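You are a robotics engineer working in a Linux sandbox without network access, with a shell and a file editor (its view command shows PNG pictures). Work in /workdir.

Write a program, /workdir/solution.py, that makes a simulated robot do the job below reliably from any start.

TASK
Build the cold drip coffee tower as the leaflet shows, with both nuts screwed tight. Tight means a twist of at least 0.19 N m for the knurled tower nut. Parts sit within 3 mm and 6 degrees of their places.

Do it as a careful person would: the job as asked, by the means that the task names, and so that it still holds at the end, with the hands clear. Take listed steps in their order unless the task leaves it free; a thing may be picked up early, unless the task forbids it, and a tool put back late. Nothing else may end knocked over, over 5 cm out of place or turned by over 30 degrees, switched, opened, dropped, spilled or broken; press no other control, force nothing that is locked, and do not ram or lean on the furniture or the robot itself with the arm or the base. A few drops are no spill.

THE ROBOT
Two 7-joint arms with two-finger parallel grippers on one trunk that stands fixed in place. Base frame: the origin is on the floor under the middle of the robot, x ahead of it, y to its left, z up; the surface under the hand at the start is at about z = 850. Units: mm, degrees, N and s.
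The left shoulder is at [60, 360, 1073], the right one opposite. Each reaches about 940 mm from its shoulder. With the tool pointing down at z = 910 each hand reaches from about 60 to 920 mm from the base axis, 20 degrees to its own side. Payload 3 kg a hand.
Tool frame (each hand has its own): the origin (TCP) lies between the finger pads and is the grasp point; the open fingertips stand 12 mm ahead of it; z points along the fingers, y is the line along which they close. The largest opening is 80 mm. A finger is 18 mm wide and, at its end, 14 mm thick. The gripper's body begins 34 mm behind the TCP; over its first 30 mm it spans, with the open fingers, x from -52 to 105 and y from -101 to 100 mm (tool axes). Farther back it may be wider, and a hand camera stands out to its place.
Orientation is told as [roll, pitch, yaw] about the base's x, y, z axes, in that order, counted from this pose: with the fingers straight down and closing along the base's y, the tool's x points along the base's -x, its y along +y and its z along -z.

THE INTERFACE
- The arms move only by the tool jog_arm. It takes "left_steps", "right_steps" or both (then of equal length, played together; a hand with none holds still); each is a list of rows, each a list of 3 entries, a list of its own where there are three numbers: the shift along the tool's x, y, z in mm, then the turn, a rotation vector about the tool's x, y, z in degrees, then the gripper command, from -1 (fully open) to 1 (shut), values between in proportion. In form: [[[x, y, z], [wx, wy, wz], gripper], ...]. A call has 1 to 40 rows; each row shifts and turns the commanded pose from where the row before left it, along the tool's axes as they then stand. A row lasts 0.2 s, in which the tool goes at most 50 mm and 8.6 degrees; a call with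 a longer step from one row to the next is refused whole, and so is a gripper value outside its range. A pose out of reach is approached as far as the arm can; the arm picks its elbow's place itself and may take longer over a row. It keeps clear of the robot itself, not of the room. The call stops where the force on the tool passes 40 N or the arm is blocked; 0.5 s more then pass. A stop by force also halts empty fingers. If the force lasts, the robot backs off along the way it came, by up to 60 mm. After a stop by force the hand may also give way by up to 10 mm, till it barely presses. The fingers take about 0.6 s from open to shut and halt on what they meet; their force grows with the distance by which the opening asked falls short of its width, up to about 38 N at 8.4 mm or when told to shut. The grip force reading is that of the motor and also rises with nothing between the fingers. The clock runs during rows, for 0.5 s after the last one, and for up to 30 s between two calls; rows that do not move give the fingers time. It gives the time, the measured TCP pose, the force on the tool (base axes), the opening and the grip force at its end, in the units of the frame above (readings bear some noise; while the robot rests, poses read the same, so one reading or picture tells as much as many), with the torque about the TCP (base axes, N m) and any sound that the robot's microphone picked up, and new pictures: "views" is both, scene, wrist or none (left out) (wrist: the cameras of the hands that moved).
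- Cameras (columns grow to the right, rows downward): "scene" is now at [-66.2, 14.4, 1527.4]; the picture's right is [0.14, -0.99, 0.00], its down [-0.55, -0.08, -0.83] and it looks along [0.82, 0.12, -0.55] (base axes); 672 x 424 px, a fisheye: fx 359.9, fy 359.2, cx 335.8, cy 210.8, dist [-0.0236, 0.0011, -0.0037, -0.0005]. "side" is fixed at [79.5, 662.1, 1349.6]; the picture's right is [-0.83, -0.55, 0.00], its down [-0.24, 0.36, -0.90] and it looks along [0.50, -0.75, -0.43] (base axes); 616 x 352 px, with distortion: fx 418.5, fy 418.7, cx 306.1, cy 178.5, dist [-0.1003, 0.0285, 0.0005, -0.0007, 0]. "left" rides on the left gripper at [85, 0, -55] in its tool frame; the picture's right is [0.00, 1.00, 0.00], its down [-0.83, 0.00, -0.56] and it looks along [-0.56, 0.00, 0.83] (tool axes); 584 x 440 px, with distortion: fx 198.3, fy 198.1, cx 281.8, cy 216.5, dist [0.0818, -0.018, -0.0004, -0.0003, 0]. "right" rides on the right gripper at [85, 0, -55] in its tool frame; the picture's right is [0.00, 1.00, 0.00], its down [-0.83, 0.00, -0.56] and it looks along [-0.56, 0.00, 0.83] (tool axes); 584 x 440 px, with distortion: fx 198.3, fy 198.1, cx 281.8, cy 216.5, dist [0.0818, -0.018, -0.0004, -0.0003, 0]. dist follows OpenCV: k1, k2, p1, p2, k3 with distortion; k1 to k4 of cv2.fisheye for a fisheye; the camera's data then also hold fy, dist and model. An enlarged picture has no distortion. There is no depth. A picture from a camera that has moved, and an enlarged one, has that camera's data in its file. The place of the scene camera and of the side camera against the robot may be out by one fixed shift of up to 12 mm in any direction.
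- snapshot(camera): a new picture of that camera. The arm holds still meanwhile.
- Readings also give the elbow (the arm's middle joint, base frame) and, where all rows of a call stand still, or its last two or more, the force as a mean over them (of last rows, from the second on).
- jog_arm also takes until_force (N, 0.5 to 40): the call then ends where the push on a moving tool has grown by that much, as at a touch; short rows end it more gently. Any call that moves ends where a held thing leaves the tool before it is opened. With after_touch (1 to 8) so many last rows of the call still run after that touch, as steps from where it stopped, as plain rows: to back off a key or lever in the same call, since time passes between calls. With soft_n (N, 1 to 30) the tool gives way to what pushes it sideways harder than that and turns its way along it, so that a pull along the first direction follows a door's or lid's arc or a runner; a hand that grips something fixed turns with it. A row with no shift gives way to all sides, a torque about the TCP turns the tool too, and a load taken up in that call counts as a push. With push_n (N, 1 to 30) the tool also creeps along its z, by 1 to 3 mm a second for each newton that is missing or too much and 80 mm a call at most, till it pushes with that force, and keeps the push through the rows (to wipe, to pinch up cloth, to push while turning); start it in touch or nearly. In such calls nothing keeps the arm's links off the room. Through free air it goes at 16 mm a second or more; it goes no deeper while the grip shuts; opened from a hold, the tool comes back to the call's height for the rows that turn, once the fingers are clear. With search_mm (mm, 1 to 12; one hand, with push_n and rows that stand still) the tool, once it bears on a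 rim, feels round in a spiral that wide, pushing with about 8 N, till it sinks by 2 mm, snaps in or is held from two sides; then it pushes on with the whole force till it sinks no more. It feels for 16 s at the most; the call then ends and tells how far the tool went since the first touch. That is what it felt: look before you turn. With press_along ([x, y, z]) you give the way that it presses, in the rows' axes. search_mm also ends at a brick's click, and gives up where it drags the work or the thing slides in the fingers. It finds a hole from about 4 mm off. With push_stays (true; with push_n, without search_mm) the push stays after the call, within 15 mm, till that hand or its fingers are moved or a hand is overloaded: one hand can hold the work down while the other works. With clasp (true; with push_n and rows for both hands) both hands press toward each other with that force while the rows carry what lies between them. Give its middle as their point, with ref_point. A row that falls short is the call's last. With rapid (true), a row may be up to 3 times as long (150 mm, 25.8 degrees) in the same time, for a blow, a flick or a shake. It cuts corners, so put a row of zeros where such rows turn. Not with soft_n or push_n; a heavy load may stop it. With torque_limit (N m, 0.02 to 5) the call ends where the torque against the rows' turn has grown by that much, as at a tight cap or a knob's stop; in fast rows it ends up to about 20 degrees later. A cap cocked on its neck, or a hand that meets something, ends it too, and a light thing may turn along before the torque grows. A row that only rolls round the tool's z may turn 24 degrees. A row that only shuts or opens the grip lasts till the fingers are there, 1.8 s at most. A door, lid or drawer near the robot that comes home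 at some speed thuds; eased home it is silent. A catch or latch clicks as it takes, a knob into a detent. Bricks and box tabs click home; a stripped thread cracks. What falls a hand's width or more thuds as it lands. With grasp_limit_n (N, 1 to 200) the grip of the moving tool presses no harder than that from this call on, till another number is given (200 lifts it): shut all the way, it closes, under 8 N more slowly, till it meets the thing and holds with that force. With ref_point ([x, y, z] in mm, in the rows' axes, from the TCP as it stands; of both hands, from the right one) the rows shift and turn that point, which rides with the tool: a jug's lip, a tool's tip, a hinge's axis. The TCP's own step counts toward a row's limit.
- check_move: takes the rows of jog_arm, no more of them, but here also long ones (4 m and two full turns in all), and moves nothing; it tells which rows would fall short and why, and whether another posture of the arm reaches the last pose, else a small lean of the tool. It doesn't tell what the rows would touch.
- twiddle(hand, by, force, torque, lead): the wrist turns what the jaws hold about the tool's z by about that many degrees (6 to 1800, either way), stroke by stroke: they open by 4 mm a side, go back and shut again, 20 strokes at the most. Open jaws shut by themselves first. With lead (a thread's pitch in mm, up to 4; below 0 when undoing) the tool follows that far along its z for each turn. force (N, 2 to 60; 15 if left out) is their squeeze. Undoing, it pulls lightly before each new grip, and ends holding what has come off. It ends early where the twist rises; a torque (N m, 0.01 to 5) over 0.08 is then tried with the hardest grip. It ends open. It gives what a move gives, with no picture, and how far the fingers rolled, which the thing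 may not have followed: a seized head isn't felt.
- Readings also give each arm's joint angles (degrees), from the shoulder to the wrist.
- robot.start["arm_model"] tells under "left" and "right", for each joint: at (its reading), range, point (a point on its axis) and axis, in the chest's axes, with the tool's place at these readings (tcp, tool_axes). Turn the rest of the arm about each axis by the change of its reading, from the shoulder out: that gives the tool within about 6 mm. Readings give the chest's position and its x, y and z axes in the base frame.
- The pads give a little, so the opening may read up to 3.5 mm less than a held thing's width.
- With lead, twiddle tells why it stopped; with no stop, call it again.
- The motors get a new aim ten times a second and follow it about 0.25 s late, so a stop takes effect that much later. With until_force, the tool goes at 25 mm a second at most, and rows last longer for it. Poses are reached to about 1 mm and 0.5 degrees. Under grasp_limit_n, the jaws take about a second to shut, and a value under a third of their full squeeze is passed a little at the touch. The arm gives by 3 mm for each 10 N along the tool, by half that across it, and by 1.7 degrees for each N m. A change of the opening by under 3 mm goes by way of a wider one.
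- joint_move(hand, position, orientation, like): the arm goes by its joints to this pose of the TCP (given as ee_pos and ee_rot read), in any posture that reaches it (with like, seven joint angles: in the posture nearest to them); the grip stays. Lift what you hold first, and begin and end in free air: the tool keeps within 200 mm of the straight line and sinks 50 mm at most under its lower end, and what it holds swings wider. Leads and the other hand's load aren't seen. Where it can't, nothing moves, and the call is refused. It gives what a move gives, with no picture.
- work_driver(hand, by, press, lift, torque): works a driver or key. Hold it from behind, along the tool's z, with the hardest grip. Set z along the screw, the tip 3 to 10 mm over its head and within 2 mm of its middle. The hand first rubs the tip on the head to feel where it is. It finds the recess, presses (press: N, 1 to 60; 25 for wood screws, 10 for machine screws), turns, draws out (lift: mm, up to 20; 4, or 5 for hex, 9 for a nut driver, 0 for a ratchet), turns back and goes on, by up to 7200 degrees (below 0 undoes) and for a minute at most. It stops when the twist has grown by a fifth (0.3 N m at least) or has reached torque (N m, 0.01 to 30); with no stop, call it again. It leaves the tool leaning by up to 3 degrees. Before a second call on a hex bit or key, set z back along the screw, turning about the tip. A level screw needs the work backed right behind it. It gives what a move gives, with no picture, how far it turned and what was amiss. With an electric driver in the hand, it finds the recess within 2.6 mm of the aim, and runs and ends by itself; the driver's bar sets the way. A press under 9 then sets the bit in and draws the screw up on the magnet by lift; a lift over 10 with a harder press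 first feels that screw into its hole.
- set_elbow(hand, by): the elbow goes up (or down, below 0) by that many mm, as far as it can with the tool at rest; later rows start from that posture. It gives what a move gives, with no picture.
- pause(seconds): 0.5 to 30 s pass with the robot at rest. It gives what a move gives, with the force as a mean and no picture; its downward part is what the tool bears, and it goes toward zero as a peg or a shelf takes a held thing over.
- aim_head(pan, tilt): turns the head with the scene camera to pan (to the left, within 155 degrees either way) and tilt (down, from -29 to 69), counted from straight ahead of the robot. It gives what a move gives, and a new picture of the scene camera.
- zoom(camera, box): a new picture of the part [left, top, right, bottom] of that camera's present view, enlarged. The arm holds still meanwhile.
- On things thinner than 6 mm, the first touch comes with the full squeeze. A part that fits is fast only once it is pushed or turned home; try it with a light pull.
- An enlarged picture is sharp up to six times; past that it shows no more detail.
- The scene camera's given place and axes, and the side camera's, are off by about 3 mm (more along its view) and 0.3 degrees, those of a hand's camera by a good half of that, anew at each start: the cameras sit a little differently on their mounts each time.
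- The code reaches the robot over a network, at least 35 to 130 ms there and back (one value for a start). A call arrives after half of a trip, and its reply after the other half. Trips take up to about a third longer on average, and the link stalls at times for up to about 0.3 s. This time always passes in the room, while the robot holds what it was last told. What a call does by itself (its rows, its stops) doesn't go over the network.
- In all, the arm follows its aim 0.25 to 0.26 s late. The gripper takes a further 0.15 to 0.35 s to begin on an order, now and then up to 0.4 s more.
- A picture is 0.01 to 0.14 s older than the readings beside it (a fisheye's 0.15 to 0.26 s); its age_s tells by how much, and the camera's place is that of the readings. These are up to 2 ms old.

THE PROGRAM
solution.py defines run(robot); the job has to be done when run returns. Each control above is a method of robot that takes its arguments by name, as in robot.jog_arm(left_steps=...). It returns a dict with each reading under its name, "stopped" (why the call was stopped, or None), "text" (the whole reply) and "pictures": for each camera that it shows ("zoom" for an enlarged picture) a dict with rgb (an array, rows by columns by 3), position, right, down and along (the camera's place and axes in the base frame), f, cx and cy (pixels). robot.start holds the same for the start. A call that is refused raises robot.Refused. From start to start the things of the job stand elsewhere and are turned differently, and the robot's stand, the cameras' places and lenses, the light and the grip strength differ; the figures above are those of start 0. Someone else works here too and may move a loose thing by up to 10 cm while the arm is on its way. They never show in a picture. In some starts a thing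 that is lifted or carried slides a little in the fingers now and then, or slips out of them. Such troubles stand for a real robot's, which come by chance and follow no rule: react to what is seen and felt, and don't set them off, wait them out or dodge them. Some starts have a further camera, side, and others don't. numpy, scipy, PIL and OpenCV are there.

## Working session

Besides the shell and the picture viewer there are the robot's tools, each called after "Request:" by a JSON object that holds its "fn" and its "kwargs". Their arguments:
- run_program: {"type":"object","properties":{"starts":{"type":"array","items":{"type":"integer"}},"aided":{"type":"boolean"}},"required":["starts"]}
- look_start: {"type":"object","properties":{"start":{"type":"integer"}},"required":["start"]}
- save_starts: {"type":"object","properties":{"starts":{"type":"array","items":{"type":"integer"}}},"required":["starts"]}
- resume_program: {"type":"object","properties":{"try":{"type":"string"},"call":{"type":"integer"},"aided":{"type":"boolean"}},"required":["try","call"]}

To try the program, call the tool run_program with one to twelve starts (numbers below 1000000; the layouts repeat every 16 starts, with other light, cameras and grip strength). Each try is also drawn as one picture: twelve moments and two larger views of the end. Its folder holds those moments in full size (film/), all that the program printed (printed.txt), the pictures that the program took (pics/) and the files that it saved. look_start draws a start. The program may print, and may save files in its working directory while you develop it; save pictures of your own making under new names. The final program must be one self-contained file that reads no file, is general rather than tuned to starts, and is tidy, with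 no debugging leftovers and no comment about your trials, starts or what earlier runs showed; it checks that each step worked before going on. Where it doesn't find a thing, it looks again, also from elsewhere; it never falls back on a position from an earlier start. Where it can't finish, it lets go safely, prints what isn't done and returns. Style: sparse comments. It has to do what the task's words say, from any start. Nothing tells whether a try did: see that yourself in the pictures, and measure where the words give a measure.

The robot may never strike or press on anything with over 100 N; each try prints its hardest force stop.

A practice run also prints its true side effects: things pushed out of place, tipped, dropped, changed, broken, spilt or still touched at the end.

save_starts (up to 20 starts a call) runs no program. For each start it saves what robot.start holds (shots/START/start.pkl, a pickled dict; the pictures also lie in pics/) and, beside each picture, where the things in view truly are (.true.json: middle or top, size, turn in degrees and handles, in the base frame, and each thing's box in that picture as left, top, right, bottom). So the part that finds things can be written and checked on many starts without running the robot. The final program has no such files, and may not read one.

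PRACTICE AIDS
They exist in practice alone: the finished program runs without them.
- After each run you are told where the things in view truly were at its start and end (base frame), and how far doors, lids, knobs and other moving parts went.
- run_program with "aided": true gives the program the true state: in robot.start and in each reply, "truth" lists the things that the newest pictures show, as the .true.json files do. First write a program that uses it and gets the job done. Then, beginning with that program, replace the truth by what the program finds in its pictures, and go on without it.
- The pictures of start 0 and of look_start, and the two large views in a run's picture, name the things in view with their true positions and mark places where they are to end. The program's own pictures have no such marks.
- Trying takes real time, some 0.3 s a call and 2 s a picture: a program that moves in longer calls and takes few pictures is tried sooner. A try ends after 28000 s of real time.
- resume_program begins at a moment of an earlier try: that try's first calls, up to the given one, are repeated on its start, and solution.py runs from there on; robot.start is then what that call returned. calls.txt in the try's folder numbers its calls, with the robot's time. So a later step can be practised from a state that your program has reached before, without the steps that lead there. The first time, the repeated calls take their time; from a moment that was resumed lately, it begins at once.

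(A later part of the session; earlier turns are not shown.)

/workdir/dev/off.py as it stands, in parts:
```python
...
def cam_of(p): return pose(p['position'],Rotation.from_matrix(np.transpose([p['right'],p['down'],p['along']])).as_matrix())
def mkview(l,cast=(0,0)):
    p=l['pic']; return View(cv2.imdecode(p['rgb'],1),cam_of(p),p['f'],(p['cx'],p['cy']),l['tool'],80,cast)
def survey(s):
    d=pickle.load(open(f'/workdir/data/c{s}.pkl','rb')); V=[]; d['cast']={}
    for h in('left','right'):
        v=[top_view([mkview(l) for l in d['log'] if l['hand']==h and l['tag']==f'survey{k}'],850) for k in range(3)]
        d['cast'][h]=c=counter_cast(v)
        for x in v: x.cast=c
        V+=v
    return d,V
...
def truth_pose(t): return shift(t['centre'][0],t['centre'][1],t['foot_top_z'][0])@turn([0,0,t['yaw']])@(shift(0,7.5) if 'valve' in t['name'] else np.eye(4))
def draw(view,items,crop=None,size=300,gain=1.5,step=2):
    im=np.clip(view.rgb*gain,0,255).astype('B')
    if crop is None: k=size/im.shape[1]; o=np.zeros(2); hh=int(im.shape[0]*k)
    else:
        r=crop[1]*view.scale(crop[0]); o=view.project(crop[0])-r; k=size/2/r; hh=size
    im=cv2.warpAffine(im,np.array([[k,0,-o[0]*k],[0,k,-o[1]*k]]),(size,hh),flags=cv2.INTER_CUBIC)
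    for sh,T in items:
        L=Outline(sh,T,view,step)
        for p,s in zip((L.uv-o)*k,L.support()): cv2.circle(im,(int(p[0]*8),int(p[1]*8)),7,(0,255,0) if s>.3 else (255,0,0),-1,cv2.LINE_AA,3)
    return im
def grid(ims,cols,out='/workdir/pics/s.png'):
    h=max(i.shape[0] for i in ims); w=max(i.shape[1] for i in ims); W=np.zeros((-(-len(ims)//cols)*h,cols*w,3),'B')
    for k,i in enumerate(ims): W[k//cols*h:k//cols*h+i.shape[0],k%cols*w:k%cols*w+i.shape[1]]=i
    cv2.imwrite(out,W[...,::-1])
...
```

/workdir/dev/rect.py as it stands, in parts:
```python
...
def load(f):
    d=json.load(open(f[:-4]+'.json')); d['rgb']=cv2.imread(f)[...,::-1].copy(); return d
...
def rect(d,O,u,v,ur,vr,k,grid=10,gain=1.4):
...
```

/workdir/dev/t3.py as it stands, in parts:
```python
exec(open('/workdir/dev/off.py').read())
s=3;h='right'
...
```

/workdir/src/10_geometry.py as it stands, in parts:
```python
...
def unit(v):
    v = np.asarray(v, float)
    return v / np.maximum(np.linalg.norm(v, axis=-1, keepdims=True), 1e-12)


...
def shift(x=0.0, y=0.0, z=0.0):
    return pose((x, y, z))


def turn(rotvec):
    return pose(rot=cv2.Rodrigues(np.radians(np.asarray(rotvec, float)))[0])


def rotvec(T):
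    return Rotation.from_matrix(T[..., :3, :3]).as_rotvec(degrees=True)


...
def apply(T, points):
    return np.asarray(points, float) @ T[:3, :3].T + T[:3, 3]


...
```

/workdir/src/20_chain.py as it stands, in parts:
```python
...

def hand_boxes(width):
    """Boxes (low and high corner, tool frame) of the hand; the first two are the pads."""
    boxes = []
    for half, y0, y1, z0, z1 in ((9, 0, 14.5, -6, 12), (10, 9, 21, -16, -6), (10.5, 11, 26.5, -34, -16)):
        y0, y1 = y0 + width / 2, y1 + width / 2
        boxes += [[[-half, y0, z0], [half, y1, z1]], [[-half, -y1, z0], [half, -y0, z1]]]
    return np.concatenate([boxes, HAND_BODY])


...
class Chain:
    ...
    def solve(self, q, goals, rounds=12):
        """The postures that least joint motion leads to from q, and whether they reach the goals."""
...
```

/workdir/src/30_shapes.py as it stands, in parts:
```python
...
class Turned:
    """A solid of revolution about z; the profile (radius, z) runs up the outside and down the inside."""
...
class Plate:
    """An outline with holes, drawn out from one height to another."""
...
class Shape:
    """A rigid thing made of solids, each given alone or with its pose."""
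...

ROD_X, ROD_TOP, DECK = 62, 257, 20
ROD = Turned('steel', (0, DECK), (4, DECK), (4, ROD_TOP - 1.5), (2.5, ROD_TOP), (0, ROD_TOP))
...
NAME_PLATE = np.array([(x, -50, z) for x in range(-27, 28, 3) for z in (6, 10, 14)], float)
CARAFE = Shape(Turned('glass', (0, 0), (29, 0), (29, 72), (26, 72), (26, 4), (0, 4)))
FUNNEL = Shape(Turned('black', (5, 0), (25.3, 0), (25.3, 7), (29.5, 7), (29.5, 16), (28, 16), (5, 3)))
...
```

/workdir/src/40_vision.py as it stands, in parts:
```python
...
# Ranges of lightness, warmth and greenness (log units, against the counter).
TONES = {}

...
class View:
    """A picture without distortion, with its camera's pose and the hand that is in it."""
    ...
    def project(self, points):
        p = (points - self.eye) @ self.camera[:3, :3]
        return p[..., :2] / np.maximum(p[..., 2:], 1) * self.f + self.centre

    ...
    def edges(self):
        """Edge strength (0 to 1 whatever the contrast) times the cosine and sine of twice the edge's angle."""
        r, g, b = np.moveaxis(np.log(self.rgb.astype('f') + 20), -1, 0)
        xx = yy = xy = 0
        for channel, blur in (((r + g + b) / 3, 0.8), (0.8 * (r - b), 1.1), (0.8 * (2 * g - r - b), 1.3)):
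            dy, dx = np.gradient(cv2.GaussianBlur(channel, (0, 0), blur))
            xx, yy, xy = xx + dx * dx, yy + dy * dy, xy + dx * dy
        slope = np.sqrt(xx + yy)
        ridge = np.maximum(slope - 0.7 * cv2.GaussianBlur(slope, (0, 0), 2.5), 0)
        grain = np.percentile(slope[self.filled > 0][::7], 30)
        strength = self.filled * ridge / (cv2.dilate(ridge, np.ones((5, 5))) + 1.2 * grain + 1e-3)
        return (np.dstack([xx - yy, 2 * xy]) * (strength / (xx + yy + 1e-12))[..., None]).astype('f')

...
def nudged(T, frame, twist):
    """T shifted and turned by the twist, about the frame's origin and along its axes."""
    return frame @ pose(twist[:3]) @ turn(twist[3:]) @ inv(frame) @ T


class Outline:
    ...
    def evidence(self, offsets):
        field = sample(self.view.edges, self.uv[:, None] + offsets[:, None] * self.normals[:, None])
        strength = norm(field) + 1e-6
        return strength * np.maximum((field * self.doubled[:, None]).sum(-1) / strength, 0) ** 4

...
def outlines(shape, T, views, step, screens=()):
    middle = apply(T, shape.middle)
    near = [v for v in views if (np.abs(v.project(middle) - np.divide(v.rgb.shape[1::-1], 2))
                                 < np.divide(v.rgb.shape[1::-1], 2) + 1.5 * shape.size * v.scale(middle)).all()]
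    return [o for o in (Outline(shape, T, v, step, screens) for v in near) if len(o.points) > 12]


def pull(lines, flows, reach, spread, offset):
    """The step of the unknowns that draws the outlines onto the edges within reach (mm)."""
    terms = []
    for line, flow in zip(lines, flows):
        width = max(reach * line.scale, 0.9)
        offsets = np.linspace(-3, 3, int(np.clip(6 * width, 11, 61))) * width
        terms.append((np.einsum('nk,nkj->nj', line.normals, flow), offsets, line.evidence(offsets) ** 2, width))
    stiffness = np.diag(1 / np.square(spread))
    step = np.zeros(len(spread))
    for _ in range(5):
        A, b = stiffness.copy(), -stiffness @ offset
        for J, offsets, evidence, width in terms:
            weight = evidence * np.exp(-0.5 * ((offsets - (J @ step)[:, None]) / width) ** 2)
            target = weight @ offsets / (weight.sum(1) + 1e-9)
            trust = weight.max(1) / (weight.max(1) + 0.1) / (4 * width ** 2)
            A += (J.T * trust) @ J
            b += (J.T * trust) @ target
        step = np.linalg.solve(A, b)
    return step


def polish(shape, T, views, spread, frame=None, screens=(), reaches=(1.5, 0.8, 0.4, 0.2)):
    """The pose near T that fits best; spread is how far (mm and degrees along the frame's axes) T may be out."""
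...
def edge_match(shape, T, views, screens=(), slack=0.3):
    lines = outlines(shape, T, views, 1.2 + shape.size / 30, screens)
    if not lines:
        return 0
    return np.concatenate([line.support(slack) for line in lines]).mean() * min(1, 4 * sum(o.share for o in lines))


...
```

View /workdir/pics/s.png

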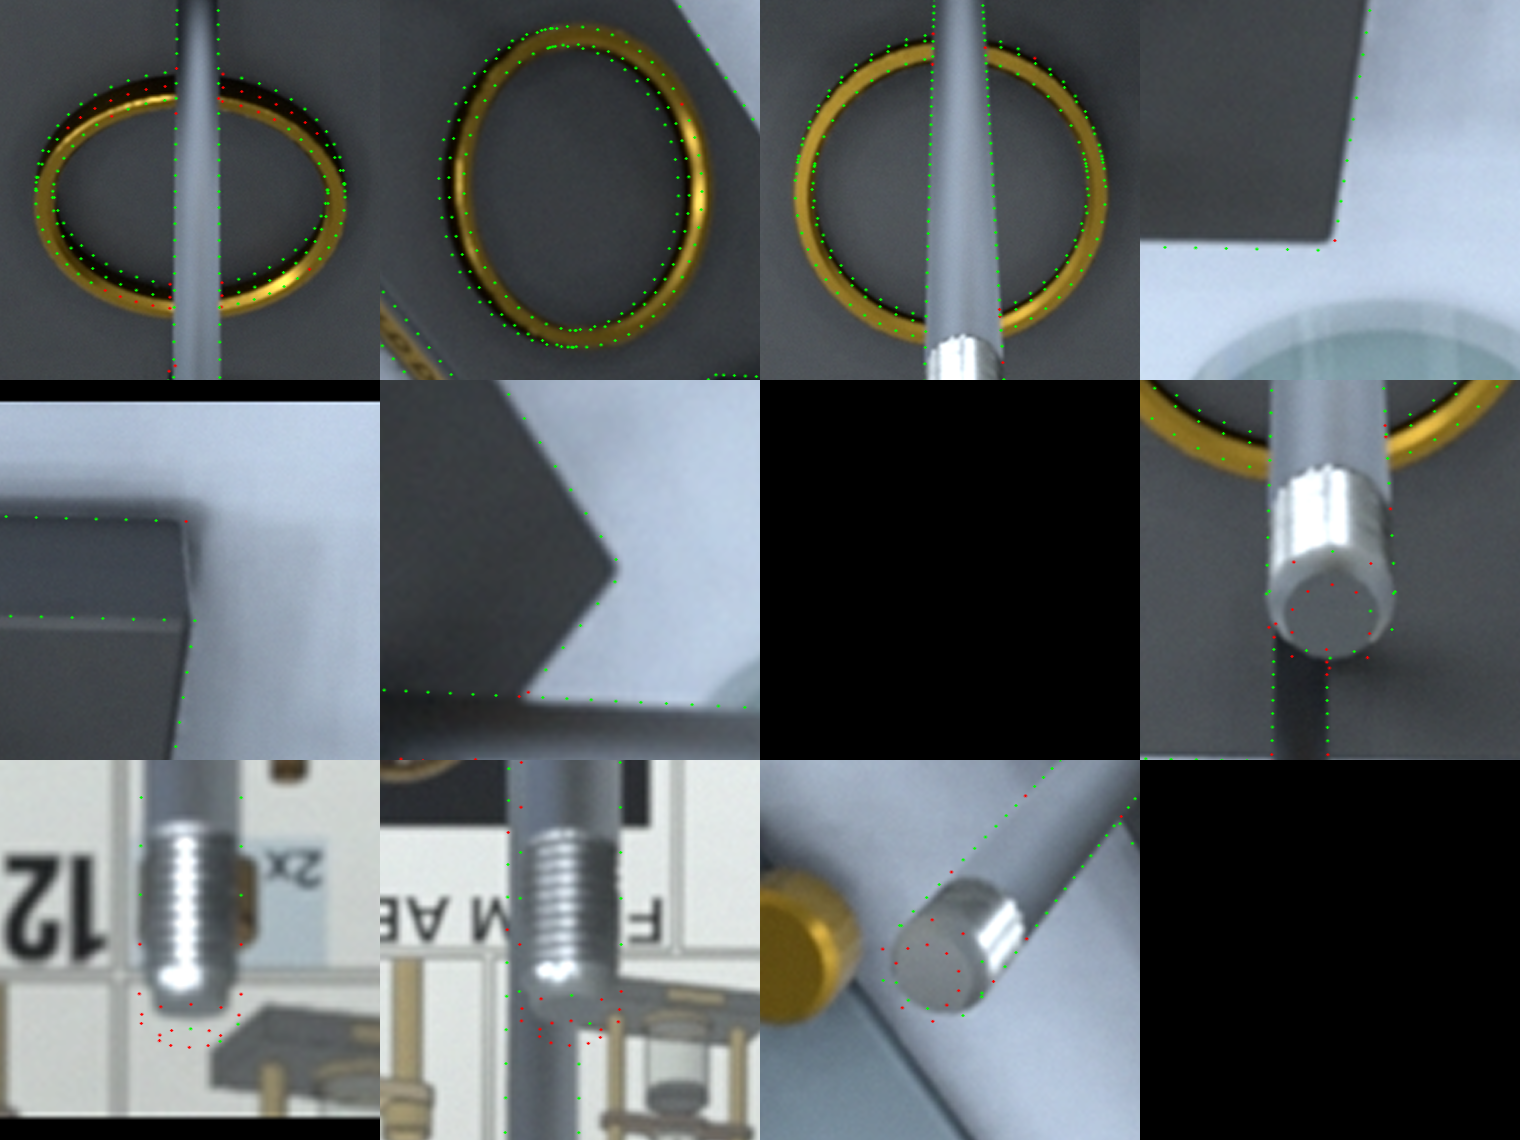

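```bash
cd /workdir; python3 - <<'E'
import re
s=open('src/40_vision.py').read()
s=s.replace("r, g, b = np.moveaxis(np.log(self.rgb.astype('f') + 20), -1, 0)\n        xx","r, g, b = np.moveaxis(self.rgb.astype('f') / 100, -1, 0)\n        xx")
open('src/40_vision.py','w').write(s)
E
cat > dev/dims.py <<'E'
exec(open('/workdir/dev/off.py').read())
def raw_edges(shape,eye,step):
    return np.vstack([apply(T,s.edges(apply(inv(T),eye),step)[0]) for s,T in shape.solids])
def dim_flow(shapes,T,line,step):
    eye=apply(inv(T),line.view.eye); P=apply(T,raw_edges(shapes[0],eye,step))
    from scipy.spatial import cKDTree
    idx=cKDTree(P).query(line.points)[1]; F=[]
    for sh in shapes[1:]:
        Q=apply(T,raw_edges(sh,eye,step))
        F.append((line.view.project(Q[idx])-line.view.project(P[idx]))*1e4 if len(Q)==len(P) else np.zeros((len(idx),2)))
    return np.stack(F,2)
def normal_eq(lines,flows,reach):
    n=flows[0].shape[2]; A=np.zeros((n,n)); b=np.zeros(n); res=[]
    for line,flow in zip(lines,flows):
        w=max(reach*line.scale,.9); off=np.linspace(-3,3,31)*w; ev=line.evidence(off)**2; t=np.zeros(len(ev))
        for _ in range(4):
            W=ev*np.exp(-.5*((off-t[:,None])/w)**2); t=W@off/(W.sum(1)+1e-9)
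        tr=W.max(1)/(W.max(1)+.1)*np.exp(-.5*(t/w)**2)/(4*w*w); J=np.einsum('nk,nkj->nj',line.normals,flow)
        A+=(J.T*tr)@J; b+=(J.T*tr)@t; res.append(np.abs(t[W.max(1)>.2]))
    return A,b,np.median(np.concatenate(res))
def fitdims(make,p0,groups,spread,step=3,reaches=(2,2,1.2,1,.7,.5,.4,.3,.3,.2,.2,.2),ps=1.):
    """groups: dict(V,T); unknown per group: mount6, f, pose6"""
    p=np.array(p0,float); n=len(p)
    for g in groups: g.update(C=[v.camera for v in g['V']],f=[v.f for v in g['V']],x=np.zeros(13),T0=g['T'])
    for reach in reaches:
        shapes=[make(*p)]+[make(*(p+1e-4*e)) for e in np.eye(n)]
        S=np.eye(n)/ps**2; sb=-(p-p0)/ps**2
        for g in groups:
            x=g['x']; g['T']=T=nudged(g['T0'],g['T0'],x[7:])
            for v,c,f in zip(g['V'],g['C'],g['f']): v.camera=nudged(c,c,x[:6]); v.f=f*(1+x[6]/100)
            lines=outlines(shapes[0],T,g['V'],step,g.get('screens',()))
            A,b,g['res']=normal_eq(lines,[np.concatenate([-l.flow(l.view.camera),((l.uv-l.view.centre)/100)[...,None],l.flow(T),dim_flow(shapes,T,l,step)],2) for l in lines],reach)
            A[:13,:13]+=np.diag(1/np.square(spread)); b[:13]-=x/np.square(spread)
            K=inv(A[:13,:13]); S+=A[13:,13:]-A[13:,:13]@K@A[:13,13:]; sb+=b[13:]-A[13:,:13]@K@b[:13]; g['e']=K,A,b
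        dp=np.linalg.solve(S,sb); p+=dp
        for g in groups: K,A,b=g['e']; g['x']+=K@(b[:13]-A[:13,13:]@dp)
    return p
E
cat > dev/t4.py <<'E'
exec(open('/workdir/dev/dims.py').read())
def make(L,W,z0,z1,c,ri,ro,h,cr,rx,rr,top):
    R=lambda a,b:[(a,b),(-a,b),(-a,-b),(a,-b)]
    rod=Turned('steel',(0,20),(rr,20),(rr,top-2.4),(2.9,top),(0,top))
    return Shape(Plate('black',(z0,z1),R(L,W)),Turned('brass',(ri,20),(ro,20),(ro,h-cr),(ro-cr,h),(ri+c,h),(ri,h-c)),(rod,shift(rx)),(rod,shift(-rx)))
for mode in('cam','tool'):
    G=[]
    for s in (1,3,4,5,8,13):
        d=pickle.load(open(f'data/c{s}.pkl','rb'))
        B0=truth_pose([t for t in d['truth'] if t['name']=='tower base'][0])
        for h in('left','right'):
            L=[l for l in d['log'] if l['hand']==h and l['tag'][:4] in('base','tips')]
            V=[mkview(l) for l in L]
            if mode=='tool':
                for v in V: v.camera=v.tool@d['mount'][h]
            G.append(dict(V=V,T=B0))
    p=fitdims(make,[85,50,.5,19.5,1,30,34,26,1,62,4,257],G,[3,3,3,.3,.3,.3,.5, 3,3,3,.3,.3,2],4)
    print(mode,p)
    for g in G: print(g['x'],round(g['res'],2))
    print('mean',np.mean([g['x'] for g in G],0))
E
time python3 dev/t4.py
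```

```text
cam [ 85.06  49.95  -5.56  13.77   0.79  30.02  33.95  21.34  -0.13  62.15   3.95 249.19]
[ 1.    1.43  1.45  0.07 -0.08 -0.11 -0.55  1.07 -0.39 10.1  -0.01 -0.07  0.22] 0.33
[-0.97 -0.66 -0.99 -0.13 -0.01  0.18 -0.11  1.01 -0.12  8.62  0.04 -0.06  0.21] 0.31
[-0.3   1.32  2.16 -0.01  0.08 -0.19 -0.29  0.45 -0.66  9.26 -0.01  0.05 -0.32] 0.28
[ 0.46  1.01 -2.11 -0.06  0.35  0.01 -0.44  0.46 -0.48  7.93  0.03  0.06 -0.37] 0.32
[ 0.39 -1.29  0.05  0.05 -0.28  0.25 -0.2  -0.66 -0.13  9.38 -0.01 -0.05 -0.27] 0.49
[ 1.49 -0.29 -2.82 -0.22 -0.2   0.22 -0.12 -0.23  0.09  7.86 -0.08  0.04 -0.08] 0.4
[ 0.68  0.54  0.03 -0.07  0.2   0.09 -0.19  0.   -0.94  8.8  -0.15 -0.03  0.09] 0.3
[-1.74  1.37  0.5  -0.26  0.05  0.18 -0.31  0.34 -0.86  8.18 -0.12  0.   -0.18] 0.35
[ 0.56  1.05  0.27 -0.07  0.04 -0.09 -0.18 -0.42  1.33 10.12  0.1   0.09  0.31] 0.3
[ 0.19  1.35 -1.54 -0.04 -0.31  0.09 -0.24 -0.38  1.09  8.83  0.11  0.03  0.28] 0.33
[ 0.91 -1.43 -0.93 -0.    0.31 -0.29 -0.46  0.44 -0.1   9.9   0.   -0.08 -0.38] 0.39
[-0.35 -0.99  1.03 -0.13  0.05 -0.31 -0.25 -0.17  0.    7.99  0.06 -0.02 -0.32] 0.43
mean [ 0.19  0.28 -0.24 -0.07  0.02  0.   -0.28  0.16 -0.1   8.91 -0.   -0.   -0.07]
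tool [ 85.09  49.95  -5.84  13.94   0.68  30.04  33.97  21.35  -0.15  62.19   3.96 249.35]
[ 0.8   1.16 -0.01  0.16  0.03 -0.23 -0.06  0.52 -0.18  8.82 -0.02  0.03  0.38] 0.34
[-0.93 -0.74 -0.5  -0.13  0.02  0.16 -0.42  0.6  -0.12  8.62  0.01 -0.03  0.25] 0.32
[ 0.76  0.98  1.73 -0.01 -0.04 -0.13 -0.18  0.19 -0.47  8.79  0.01  0.04 -0.47] 0.35
[ 0.36  0.71 -3.86 -0.13  0.31  0.04 -0.24  0.33 -0.54  8.81 -0.01  0.03 -0.45] 0.36
[-0.69 -2.54 -0.45  0.03 -0.04 -0.04 -0.11 -0.19  0.4   8.38  0.02 -0.05  0.17] 0.39
[ 0.37  0.12 -3.97 -0.21  0.01  0.12 -0.21 -0.15  0.35  8.86 -0.02 -0.01  0.15] 0.38
[ 0.19  1.01  0.17 -0.17  0.22  0.16 -0.38  0.14  0.23  9.49 -0.01 -0.01  0.02] 0.28
[-2.65  2.61 -0.15 -0.28  0.2   0.02 -0.19  0.4   0.33  9.14  0.   -0.1  -0.01] 0.48
[-0.41 -0.05  0.06  0.    0.11 -0.31 -0.33  0.14  0.25  9.34  0.01 -0.    0.44] 0.37
[-0.61  1.49 -1.85 -0.06 -0.27 -0.04 -0.44  0.26  0.27  9.15 -0.03 -0.02  0.43] 0.42
[ 2.17 -2.38 -1.45 -0.04  0.07  0.1  -0.05  0.14 -0.12  8.5  -0.05  0.05 -0.81] 0.46
[ 1.61 -0.33  0.39 -0.13 -0.25  0.1  -0.42  0.35 -0.03  9.37 -0.05 -0.   -0.78] 0.6
mean [ 0.08  0.17 -0.82 -0.08  0.03 -0.   -0.25  0.23  0.03  8.94 -0.01 -0.01 -0.06]
real	0m48.065s
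user	0m47.770s
sys	0m0.269s
```

```bash
cd /workdir
cat > dev/t5.py <<'E'
exec(open('/workdir/dev/off.py').read())
ims=[]
for s in (1,3,8):
    d=pickle.load(open(f'data/c{s}.pkl','rb'))
    for l in d['log']:
        if l['tag']=='fingers': v=mkview(l); ims.append(draw(v,[],size=584,gain=2)); print(v.f,v.centre,l['box'])
grid(ims,3)
E
python3 dev/t5.py
```

```text
396.7 [292.1  65.3] [129.54 261.72 433.74 331.57]
385.1 [281.   66.6] [131.03 262.78 444.91 334.17]
393.9 [286.4  64.6] [131.46 262.75 437.96 332.48]
386.7 [287.1  64. ] [128.24 263.89 440.68 335.1 ]
392.5 [295.7  67. ] [125.83 261.44 433.43 331.89]
389.9 [292.5  60.9] [126.36 265.04 436.38 336.  ]
```

View /workdir/pics/s.png

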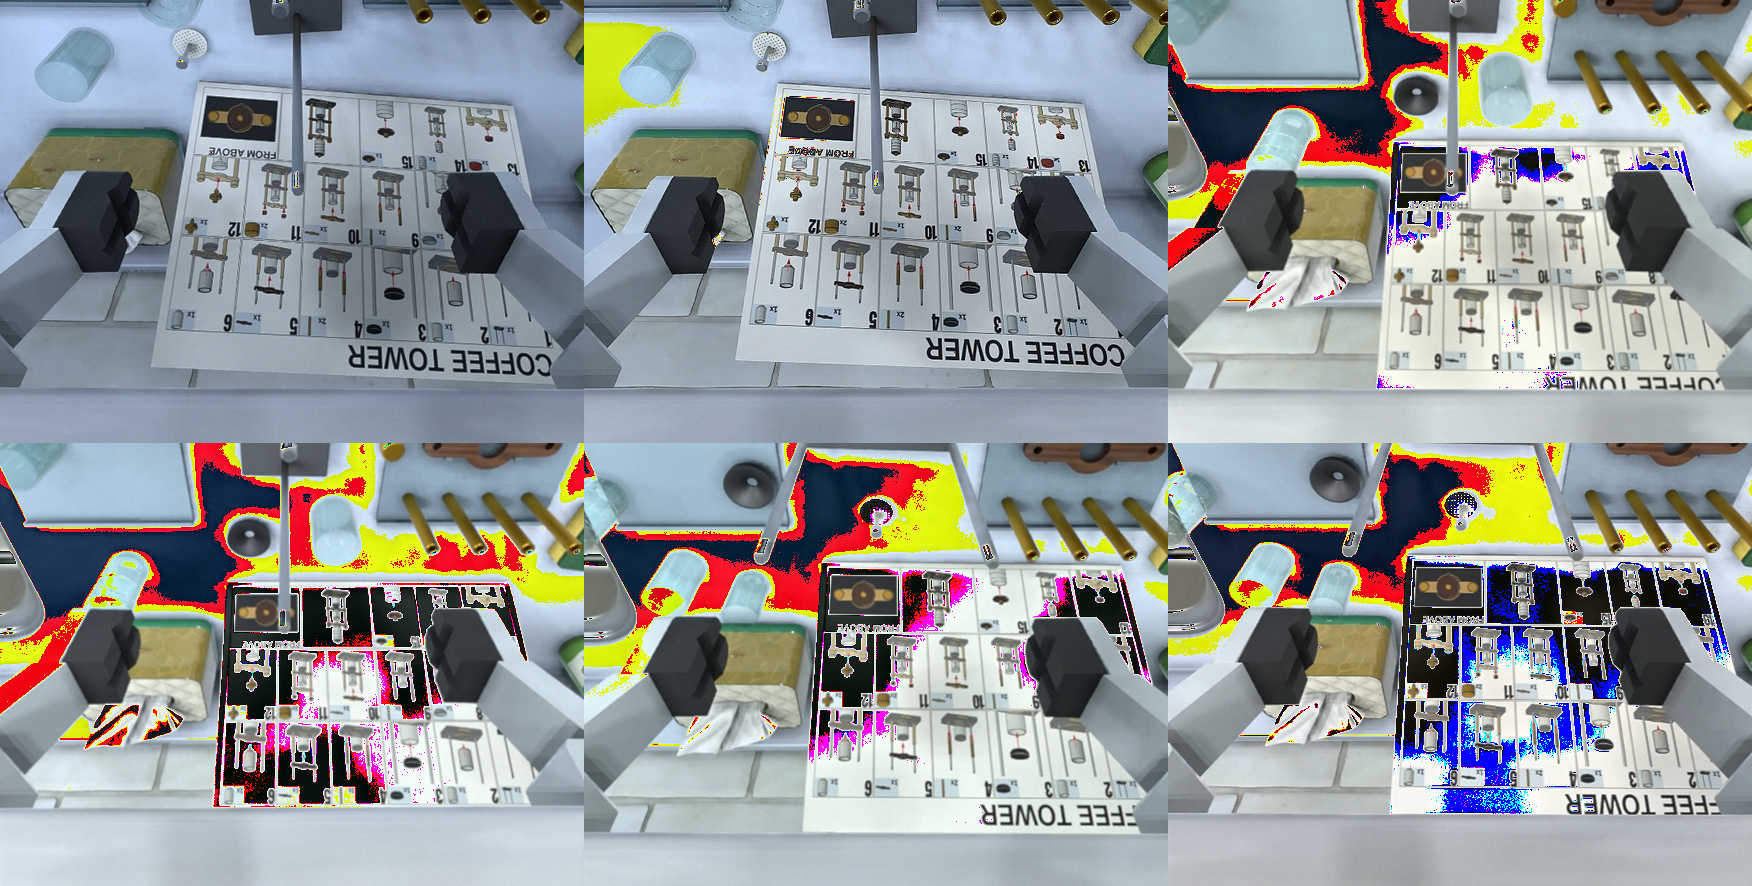

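```bash
cd /workdir; cat >> src/20_chain.py <<'E'
E
python3 - <<'E'
s=open('/workdir/src/20_chain.py').read()
s=s.replace('''def hand_boxes(width):''','''CAMERA_MOUNT = shift(85, 0, -55) @ turn(-34.216 * Y) @ turn(90 * Z)


def hand_boxes(width):''',1).replace("float)\n\n\nCAMERA_MOUNT","float)\nCAMERA_MOUNT")
open('/workdir/src/20_chain.py','w').write(s)
s=open('/workdir/dev/off.py').read()
s=s.replace("1),cam_of(p),p['f']","1),l['tool']@CAMERA_MOUNT,p['f']").replace("view.rgb*gain","view.rgb*float(gain)")
open('/workdir/dev/off.py','w').write(s)
E
cat > dev/t4.py <<'E'
exec(open('/workdir/dev/dims.py').read())
print(CAMERA_MOUNT)
def make(L,W,z0,z1,c,ri,ro,h,cr,rx,rr,top):
    R=lambda a,b:[(a,b),(-a,b),(-a,-b),(a,-b)]
    rod=Turned('steel',(0,23),(rr,23),(rr,top-2.4),(2.9,top),(0,top))
    return Shape(Plate('black',(z0,z1),R(L,W)),Turned('brass',(ri,23),(ro,23),(ro,h-cr),(ro-cr,h),(ri+c,h),(ri,h-c)),(rod,shift(rx)),(rod,shift(-rx)))
G=[]
for s in (0,1,2,3,4,5,6,7,8,9,10,12,13):
    d=pickle.load(open(f'data/c{s}.pkl','rb'))
    B0=truth_pose([t for t in d['truth'] if t['name']=='tower base'][0])
    for h in('left','right'):
        Ls=[l for l in d['log'] if l['hand']==h]
        D=np.array([l['tool']@CAMERA_MOUNT@inv(cam_of(l['pic'])) for l in Ls]); Rb=turn(rotvec(D).mean(0))
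        e=np.array([(l['tool']-Rb@cam_of(l['pic'])@inv(CAMERA_MOUNT))[:3,3] for l in Ls]); Rb[:3,3]=e.mean(0)
        L=[l for l in Ls if l['tag'][:4] in('base','tips')]
        V=[mkview(l) for l in L]
        for v,l in zip(V,L): v.camera=Rb@cam_of(l['pic'])
        G.append(dict(V=V,T=B0,k=(s,h),n=(rotvec(D).std(0),e.std(0))))
p=fitdims(make,[85,50,3.3,22.8,.7,30,34,30.3,.3,62,4,257],G,[2,2,2,.2,.2,.2,.01, 1,1,.2,.02,.02,2],4,reaches=(2.5,2,1.2,.7,.5,.3,.2,.2))
print(p)
for g in G: print(g['k'],g['x'][[0,1,2,3,4,5,7,8,9]],round(g['res'],2),*g['n'])
print('mean',np.mean([g['x'] for g in G],0),np.std([g['x'] for g in G],0))
pickle.dump({g['k']:g['x'][:6] for g in G},open('data/cal.pkl','wb'))
E
time python3 dev/t4.py
cat > dev/t5.py <<'E'
exec(open('/workdir/dev/off.py').read())
sys.path.insert(0,'dev'); from rect import rect
cal=pickle.load(open('data/cal.pkl','rb')); ims=[]
for s,h in ((8,'left'),(3,'right')):
    d=pickle.load(open(f'data/c{s}.pkl','rb'))
    l=[l for l in d['log'] if l['tag']=='fingers' and l['hand']==h][0]; v=mkview(l); C=nudged(CAMERA_MOUNT,CAMERA_MOUNT,cal[s,h])
    D=dict(rgb=v.rgb,right=C[:3,0],down=C[:3,1],along=C[:3,2],position=C[:3,3],f=v.f,cx=v.centre[0],cy=v.centre[1])
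    for sg in(1,-1): ims.append(rect(D,(9,0,0),(0,sg,0),(0,0,-1),(25,75),(-16,44),8,5,1.7))
grid(ims,4)
E
python3 dev/t5.py
```

```text
[[  0.    -0.83  -0.56  85.  ]
 [  1.     0.     0.     0.  ]
 [  0.    -0.56   0.83 -55.  ]
 [  0.     0.     0.     1.  ]]
[ 84.65  49.66   2.51  22.99  -0.64  32.31  32.21  33.28  -0.71  61.96   3.93 257.18]
(0, 'left') [ 1.46  0.5   3.87 -0.2   0.08  0.06 -0.55  0.06 -0.33] 0.62 [0.03 0.02 0.03] [0.11 0.22 0.44]
(0, 'right') [ 0.41  0.63 -0.65 -0.01 -0.2   0.11 -0.25 -0.03 -0.31] 0.52 [0.03 0.03 0.03] [0.13 0.12 0.33]
(1, 'left') [ 1.03  0.84  1.51  0.08 -0.09 -0.15  0.43  0.06 -0.15] 0.57 [0.05 0.03 0.03] [0.13 0.29 0.2 ]
(1, 'right') [-1.03 -1.61  0.52 -0.19  0.01  0.17  0.31 -0.47 -0.31] 0.5 [0.11 0.05 0.03] [0.16 0.27 0.18]
(2, 'left') [ 0.22  0.94  0.05 -0.12 -0.07 -0.02  0.5  -0.48 -0.19] 0.47 [0.05 0.03 0.06] [0.2  0.38 0.15]
(2, 'right') [ 1.4  -0.32 -0.39  0.04  0.14  0.03  0.35 -0.56 -0.46] 0.52 [0.05 0.05 0.03] [0.13 0.16 0.16]
(3, 'left') [-0.29  0.81  2.66 -0.02  0.06 -0.13  0.52 -0.43 -0.49] 0.5 [0.06 0.03 0.03] [0.21 0.19 0.28]
(3, 'right') [ 0.47  0.34 -1.92 -0.09  0.36 -0.01  0.28 -0.2  -0.16] 0.57 [0.04 0.03 0.03] [0.18 0.21 0.18]
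(4, 'left') [ 0.3  -2.14  0.56 -0.02 -0.24  0.14 -0.34  0.06 -0.39] 0.71 [0.06 0.03 0.02] [0.23 0.2  0.49]
(4, 'right') [ 1.29 -1.06 -1.54 -0.25 -0.18  0.23 -0.32  0.09 -0.38] 0.62 [0.05 0.05 0.03] [0.17 0.32 0.07]
(5, 'left') [ 0.69  0.11  0.77 -0.08  0.19  0.1   0.36  0.23 -0.41] 0.54 [0.07 0.06 0.02] [0.34 0.25 0.23]
(5, 'right') [-1.83  0.82  0.92 -0.27  0.06  0.2   0.52  0.41 -0.07] 0.62 [0.02 0.04 0.03] [0.25 0.25 0.36]
(6, 'left') [-0.69  0.38  0.67 -0.11 -0.07  0.34 -0.04 -0.17 -0.26] 0.75 [0.09 0.05 0.03] [0.29 0.38 0.29]
(6, 'right') [-0.87 -0.15  0.73 -0.14 -0.18  0.17 -0.35 -0.73 -0.06] 0.63 [0.05 0.05 0.03] [0.4  0.41 0.32]
(7, 'left') [ 2.41 -0.91  0.48 -0.17  0.04  0.31  0.25  0.04 -0.2 ] 0.68 [0.04 0.04 0.04] [0.2  0.29 0.65]
(7, 'right') [ 0.73 -0.27 -0.23  0.04 -0.06  0.17  0.57  0.23 -0.02] 0.6 [0.05 0.05 0.05] [0.16 0.43 0.17]
(8, 'left') [ 0.59  0.17  0.95 -0.13  0.05 -0.15  0.19  0.27 -0.06] 0.54 [0.07 0.07 0.03] [0.15 0.5  0.42]
(8, 'right') [ 0.11  0.53 -0.76 -0.09 -0.3   0.09  0.36  0.35  0.08] 0.57 [0.02 0.03 0.02] [0.14 0.21 0.27]
(9, 'left') [-2.45 -3.61  2.26  0.06 -0.05  0.14 -0.02 -0.14  0.27] 0.55 [0.08 0.05 0.03] [0.31 0.4  0.25]
(9, 'right') [ 0.63 -0.41  5.14  0.05 -0.03  0.23  0.07  0.17  0.03] 0.53 [0.01 0.03 0.05] [0.15 0.15 0.15]
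(10, 'left') [-0.08  0.76 -0.86 -0.11  0.1  -0.03 -0.59  0.33  0.09] 0.57 [0.04 0.05 0.03] [0.23 0.28 0.45]
(10, 'right') [-0.42 -0.63  0.79 -0.07 -0.02 -0.16 -0.36  0.55 -0.01] 0.53 [0.05 0.02 0.02] [0.21 0.16 0.6 ]
(12, 'left') [-0.28 -1.72  0.06  0.02 -0.15 -0.12  0.32 -0.11  0.06] 0.6 [0.04 0.02 0.03] [0.24 0.23 0.44]
(12, 'right') [-0.45  0.09  0.16 -0.12  0.03 -0.16  0.19 -0.44 -0.16] 0.61 [0.02 0.04 0.04] [0.28 0.29 0.19]
(13, 'left') [ 1.04 -2.3  -0.43 -0.03  0.26 -0.19 -0.26 -0.35 -0.06] 0.62 [0.05 0.06 0.03] [0.34 0.27 0.17]
(13, 'right') [-0.23 -1.69  1.86 -0.16  0.01 -0.19  0.44 -0.33 -0.55] 0.67 [0.05 0.07 0.03] [0.38 0.4  0.26]
mean [ 0.16 -0.38  0.66 -0.08 -0.01  0.05 -0.    0.1  -0.06 -0.17 -0.   -0.   -0.1 ] [1.03 1.16 1.53 0.1  0.15 0.16 0.   0.35 0.33 0.2  0.01 0.02 0.28]
real	0m34.389s
user	0m33.537s
sys	0m0.761s
```

View /workdir/pics/s.png

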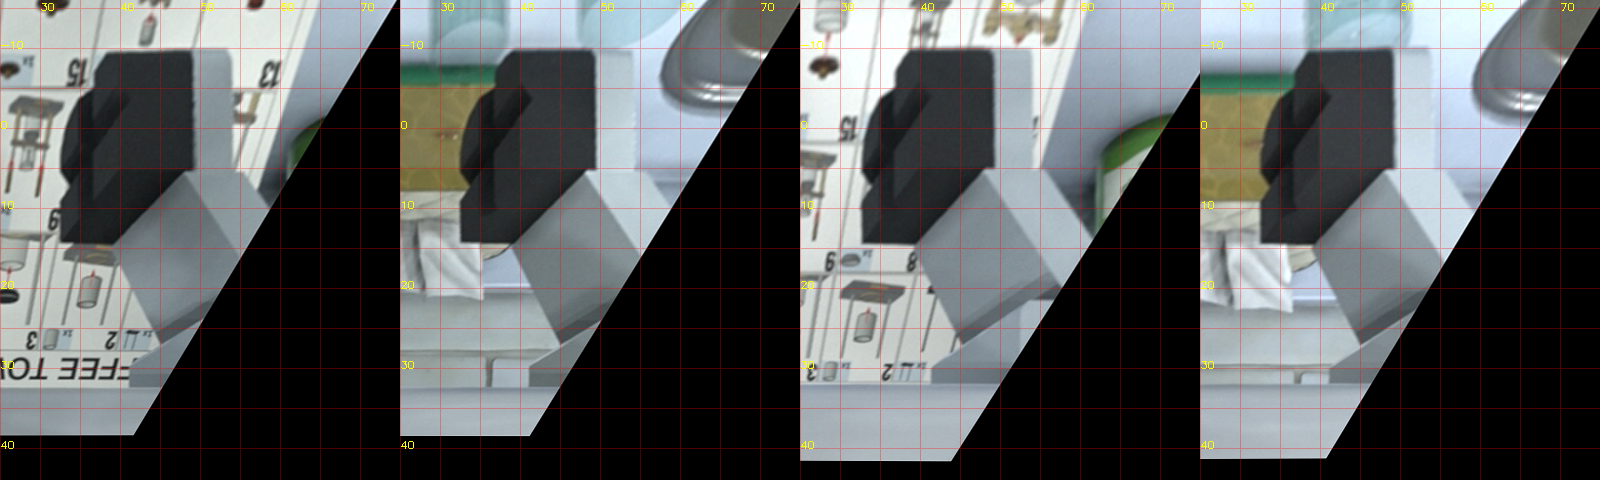

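```bash
cd /workdir; sed -i 's/dp=np.linalg.solve(S,sb); p+=dp/dp=np.linalg.solve(S,sb)*(reach<=free); p+=dp/; s/,ps=1.):/,ps=1.,free=.45):/' dev/dims.py
sed -i 's/reaches=(2.5,2,1.2,.7,.5,.3,.2,.2)/reaches=(2.5,2,1.2,.7,.5,.4,.3,.3,.2,.2,.2)/; s/^for g in G: print.*//' dev/t4.py
cat >> dev/t4.py <<'E'
print([round(g['res'],2) for g in G])
class Wire:
    tone='glass'
    def __init__(s,L): s.L=np.array(L,float)
    def edges(s,eye,step):
        P=np.vstack([np.linspace(a,b,8) for a,b in s.L]); return P,np.repeat(unit(s.L[:,1]-s.L[:,0]),8,0)
    def skin(s,step): return s.L.reshape(-1,3)
W=np.array([[(9,41,-11),(9,47,-5.5)],[(9,48.7,-4),(9,48.7,9)],[(9,48,9.8),(9,40,9.8)],[(-9,40,-4),(-9,40,0)],[(-9,41,-4.7),(-9,46,-4.7)]])
F=Shape(Wire(np.vstack([W,W*(1,-1,1)]))); E=[]
for g in G:
    s,h=g['k']; d=pickle.load(open(f'data/c{s}.pkl','rb'))
    l=[l for l in d['log'] if l['tag']=='fingers' and l['hand']==h]
    if not l: continue
    v=mkview(l[0]); v.camera=nudged(CAMERA_MOUNT,CAMERA_MOUNT,g['x'][:6]); v.tool=shift(0,0,-999)
    T=polish(F,np.eye(4),[v],np.array([2,2,2,.01,.01,.01]),reaches=(1,.5,.2,.1)); E.append(np.r_[T[:3,3],edge_match(F,T,[v])])
print(np.mean(E,0),np.std(E,0),np.ptp(E,axis=0))
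E
time python3 dev/t4.py
```

```text
[[  0.    -0.83  -0.56  85.  ]
 [  1.     0.     0.     0.  ]
 [  0.    -0.56   0.83 -55.  ]
 [  0.     0.     0.     1.  ]]
[ 84.68  49.75   2.78  21.9    0.94  29.91  33.83  29.69  -0.1   61.88   3.93 256.5 ]
mean [ 0.17  0.16  0.97  0.01 -0.01  0.05 -0.    0.1  -0.08  0.62 -0.   -0.   -0.1 ] [1.02 1.19 1.58 0.1  0.16 0.17 0.   0.36 0.32 0.24 0.01 0.02 0.27]
[np.float64(0.31), np.float64(0.33), np.float64(0.31), np.float64(0.32), np.float64(0.3), np.float64(0.36), np.float64(0.28), np.float64(0.35), np.float64(0.47), np.float64(0.39), np.float64(0.28), np.float64(0.34), np.float64(0.44), np.float64(0.38), np.float64(0.42), np.float64(0.36), np.float64(0.3), np.float64(0.32), np.float64(0.28), np.float64(0.28), np.float64(0.36), np.float64(0.3), np.float64(0.33), np.float64(0.37), np.float64(0.38), np.float64(0.45)]
[ 0.43  0.04 -0.47  0.72] [0.18 0.15 0.24 0.03] [0.76 0.63 1.01 0.11]
real	0m44.321s
user	0m43.628s
sys	0m0.708s
```

```bash
cd /workdir; python3 - <<'E'
s=open('src/30_shapes.py').read()
a=s.index('ROD_X, ROD_TOP, DECK'); b=s.index('CARAFE =')
s=s[:a]+'''ROD_X, ROD_TOP, DECK = 62, 257, 23
ROD = Turned('steel', (0, DECK), (4, DECK), (4, ROD_TOP - 2.4), (2.9, ROD_TOP), (0, ROD_TOP))
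BASE = Shape(Plate('black', (3.2, DECK - 0.5), np.array([(1, 1), (-1, 1), (-1, -1), (1, -1)]) * (84.85, 49.85)),
             Turned('brass', (30, DECK), (34, DECK), (34, 30), (31, 30), (30, 29)),
             (ROD, shift(ROD_X)), (ROD, shift(-ROD_X)))
NAME_PLATE = np.array([(x, -50, z) for x in range(-27, 28, 3) for z in (9, 13, 17)], float)
'''+s[b:]
open('src/30_shapes.py','w').write(s)
s=open('src/40_vision.py').read()
s=s.replace("TONES = {}","""TONES = {'black': ((-4, -0.6), (-0.06, 0.2), (-0.09, 0.11)), 'steel': ((-1.15, -0.3), (0.01, 0.16), (-0.04, 0.06)),
         'cream': ((-0.4, 0.8), (0.09, 0.25), (0, 0.1)), 'glass': ((-1, 0.2), (-0.22, 0.08), (0.085, 0.3)),
         'walnut': ((-2.2, -0.4), (0.28, 0.85), (-0.2, 0.03)), 'beech': ((-0.9, 0.4), (0.45, 0.88), (0.09, 0.3)),
         'brass': ((-3, 0.6), (0.7, 4), (0.33, 3)), 'red': ((-2.2, 0.1), (0.7, 2), (-1.2, -0.25)),
         'tray': ((-1.4, -0.05), (-0.13, -0.025), (0.02, 0.085))}""")
open('src/40_vision.py','w').write(s)
E
cat > dev/t6.py <<'E'
exec(open('/workdir/dev/off.py').read())
cal=pickle.load(open('data/cal.pkl','rb'))
for s in (0,1,2,3,4,5,6,7,8,9,10,12,13):
    d,V=survey(s)
    for i,v in enumerate(V):
        h='left' if i<3 else 'right'; v.camera=nudged(v.camera,v.tool@CAMERA_MOUNT,cal[s,h])
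    pickle.dump(([(v.rgb.astype('e'),v.camera,v.f,v.centre,v.tool,v.width,v.cast) for v in V],d['truth']),open(f'/tmp/v{s}.pkl','wb'))
E
python3 dev/t6.py
cat >> dev/off.py <<'E'
LAY=(0,1,2,3,4,5,6,7,8,9,10,12,13)
def cached(s):
    V,t=pickle.load(open(f'/tmp/v{s}.pkl','rb')); return [View(v[0].astype('f'),*v[1:]) for v in V],t
PAL=dict(black=(0,0,0),steel=(0,0,255),cream=(255,255,255),glass=(0,255,0),walnut=(120,60,20),beech=(255,160,120),brass=(255,220,0),red=(255,0,0),tray=(0,160,200))
def tones_pic(v):
    im=np.full(v.rgb.shape,128,'B')
    for t,c in PAL.items(): im[v.tone(t)>0]=c
    return im
E
cat > dev/t1.py <<'E'
exec(open('/workdir/dev/off.py').read())
ims=[]
for s in (0,1,3,5,8,12):
    V,t=cached(s); ims.append(cv2.resize(tones_pic(V[4])[100:850,100:1000],None,fx=.6,fy=.6,interpolation=cv2.INTER_AREA))
grid(ims,3)
E
python3 dev/t1.py
```

```text
(no output)
```

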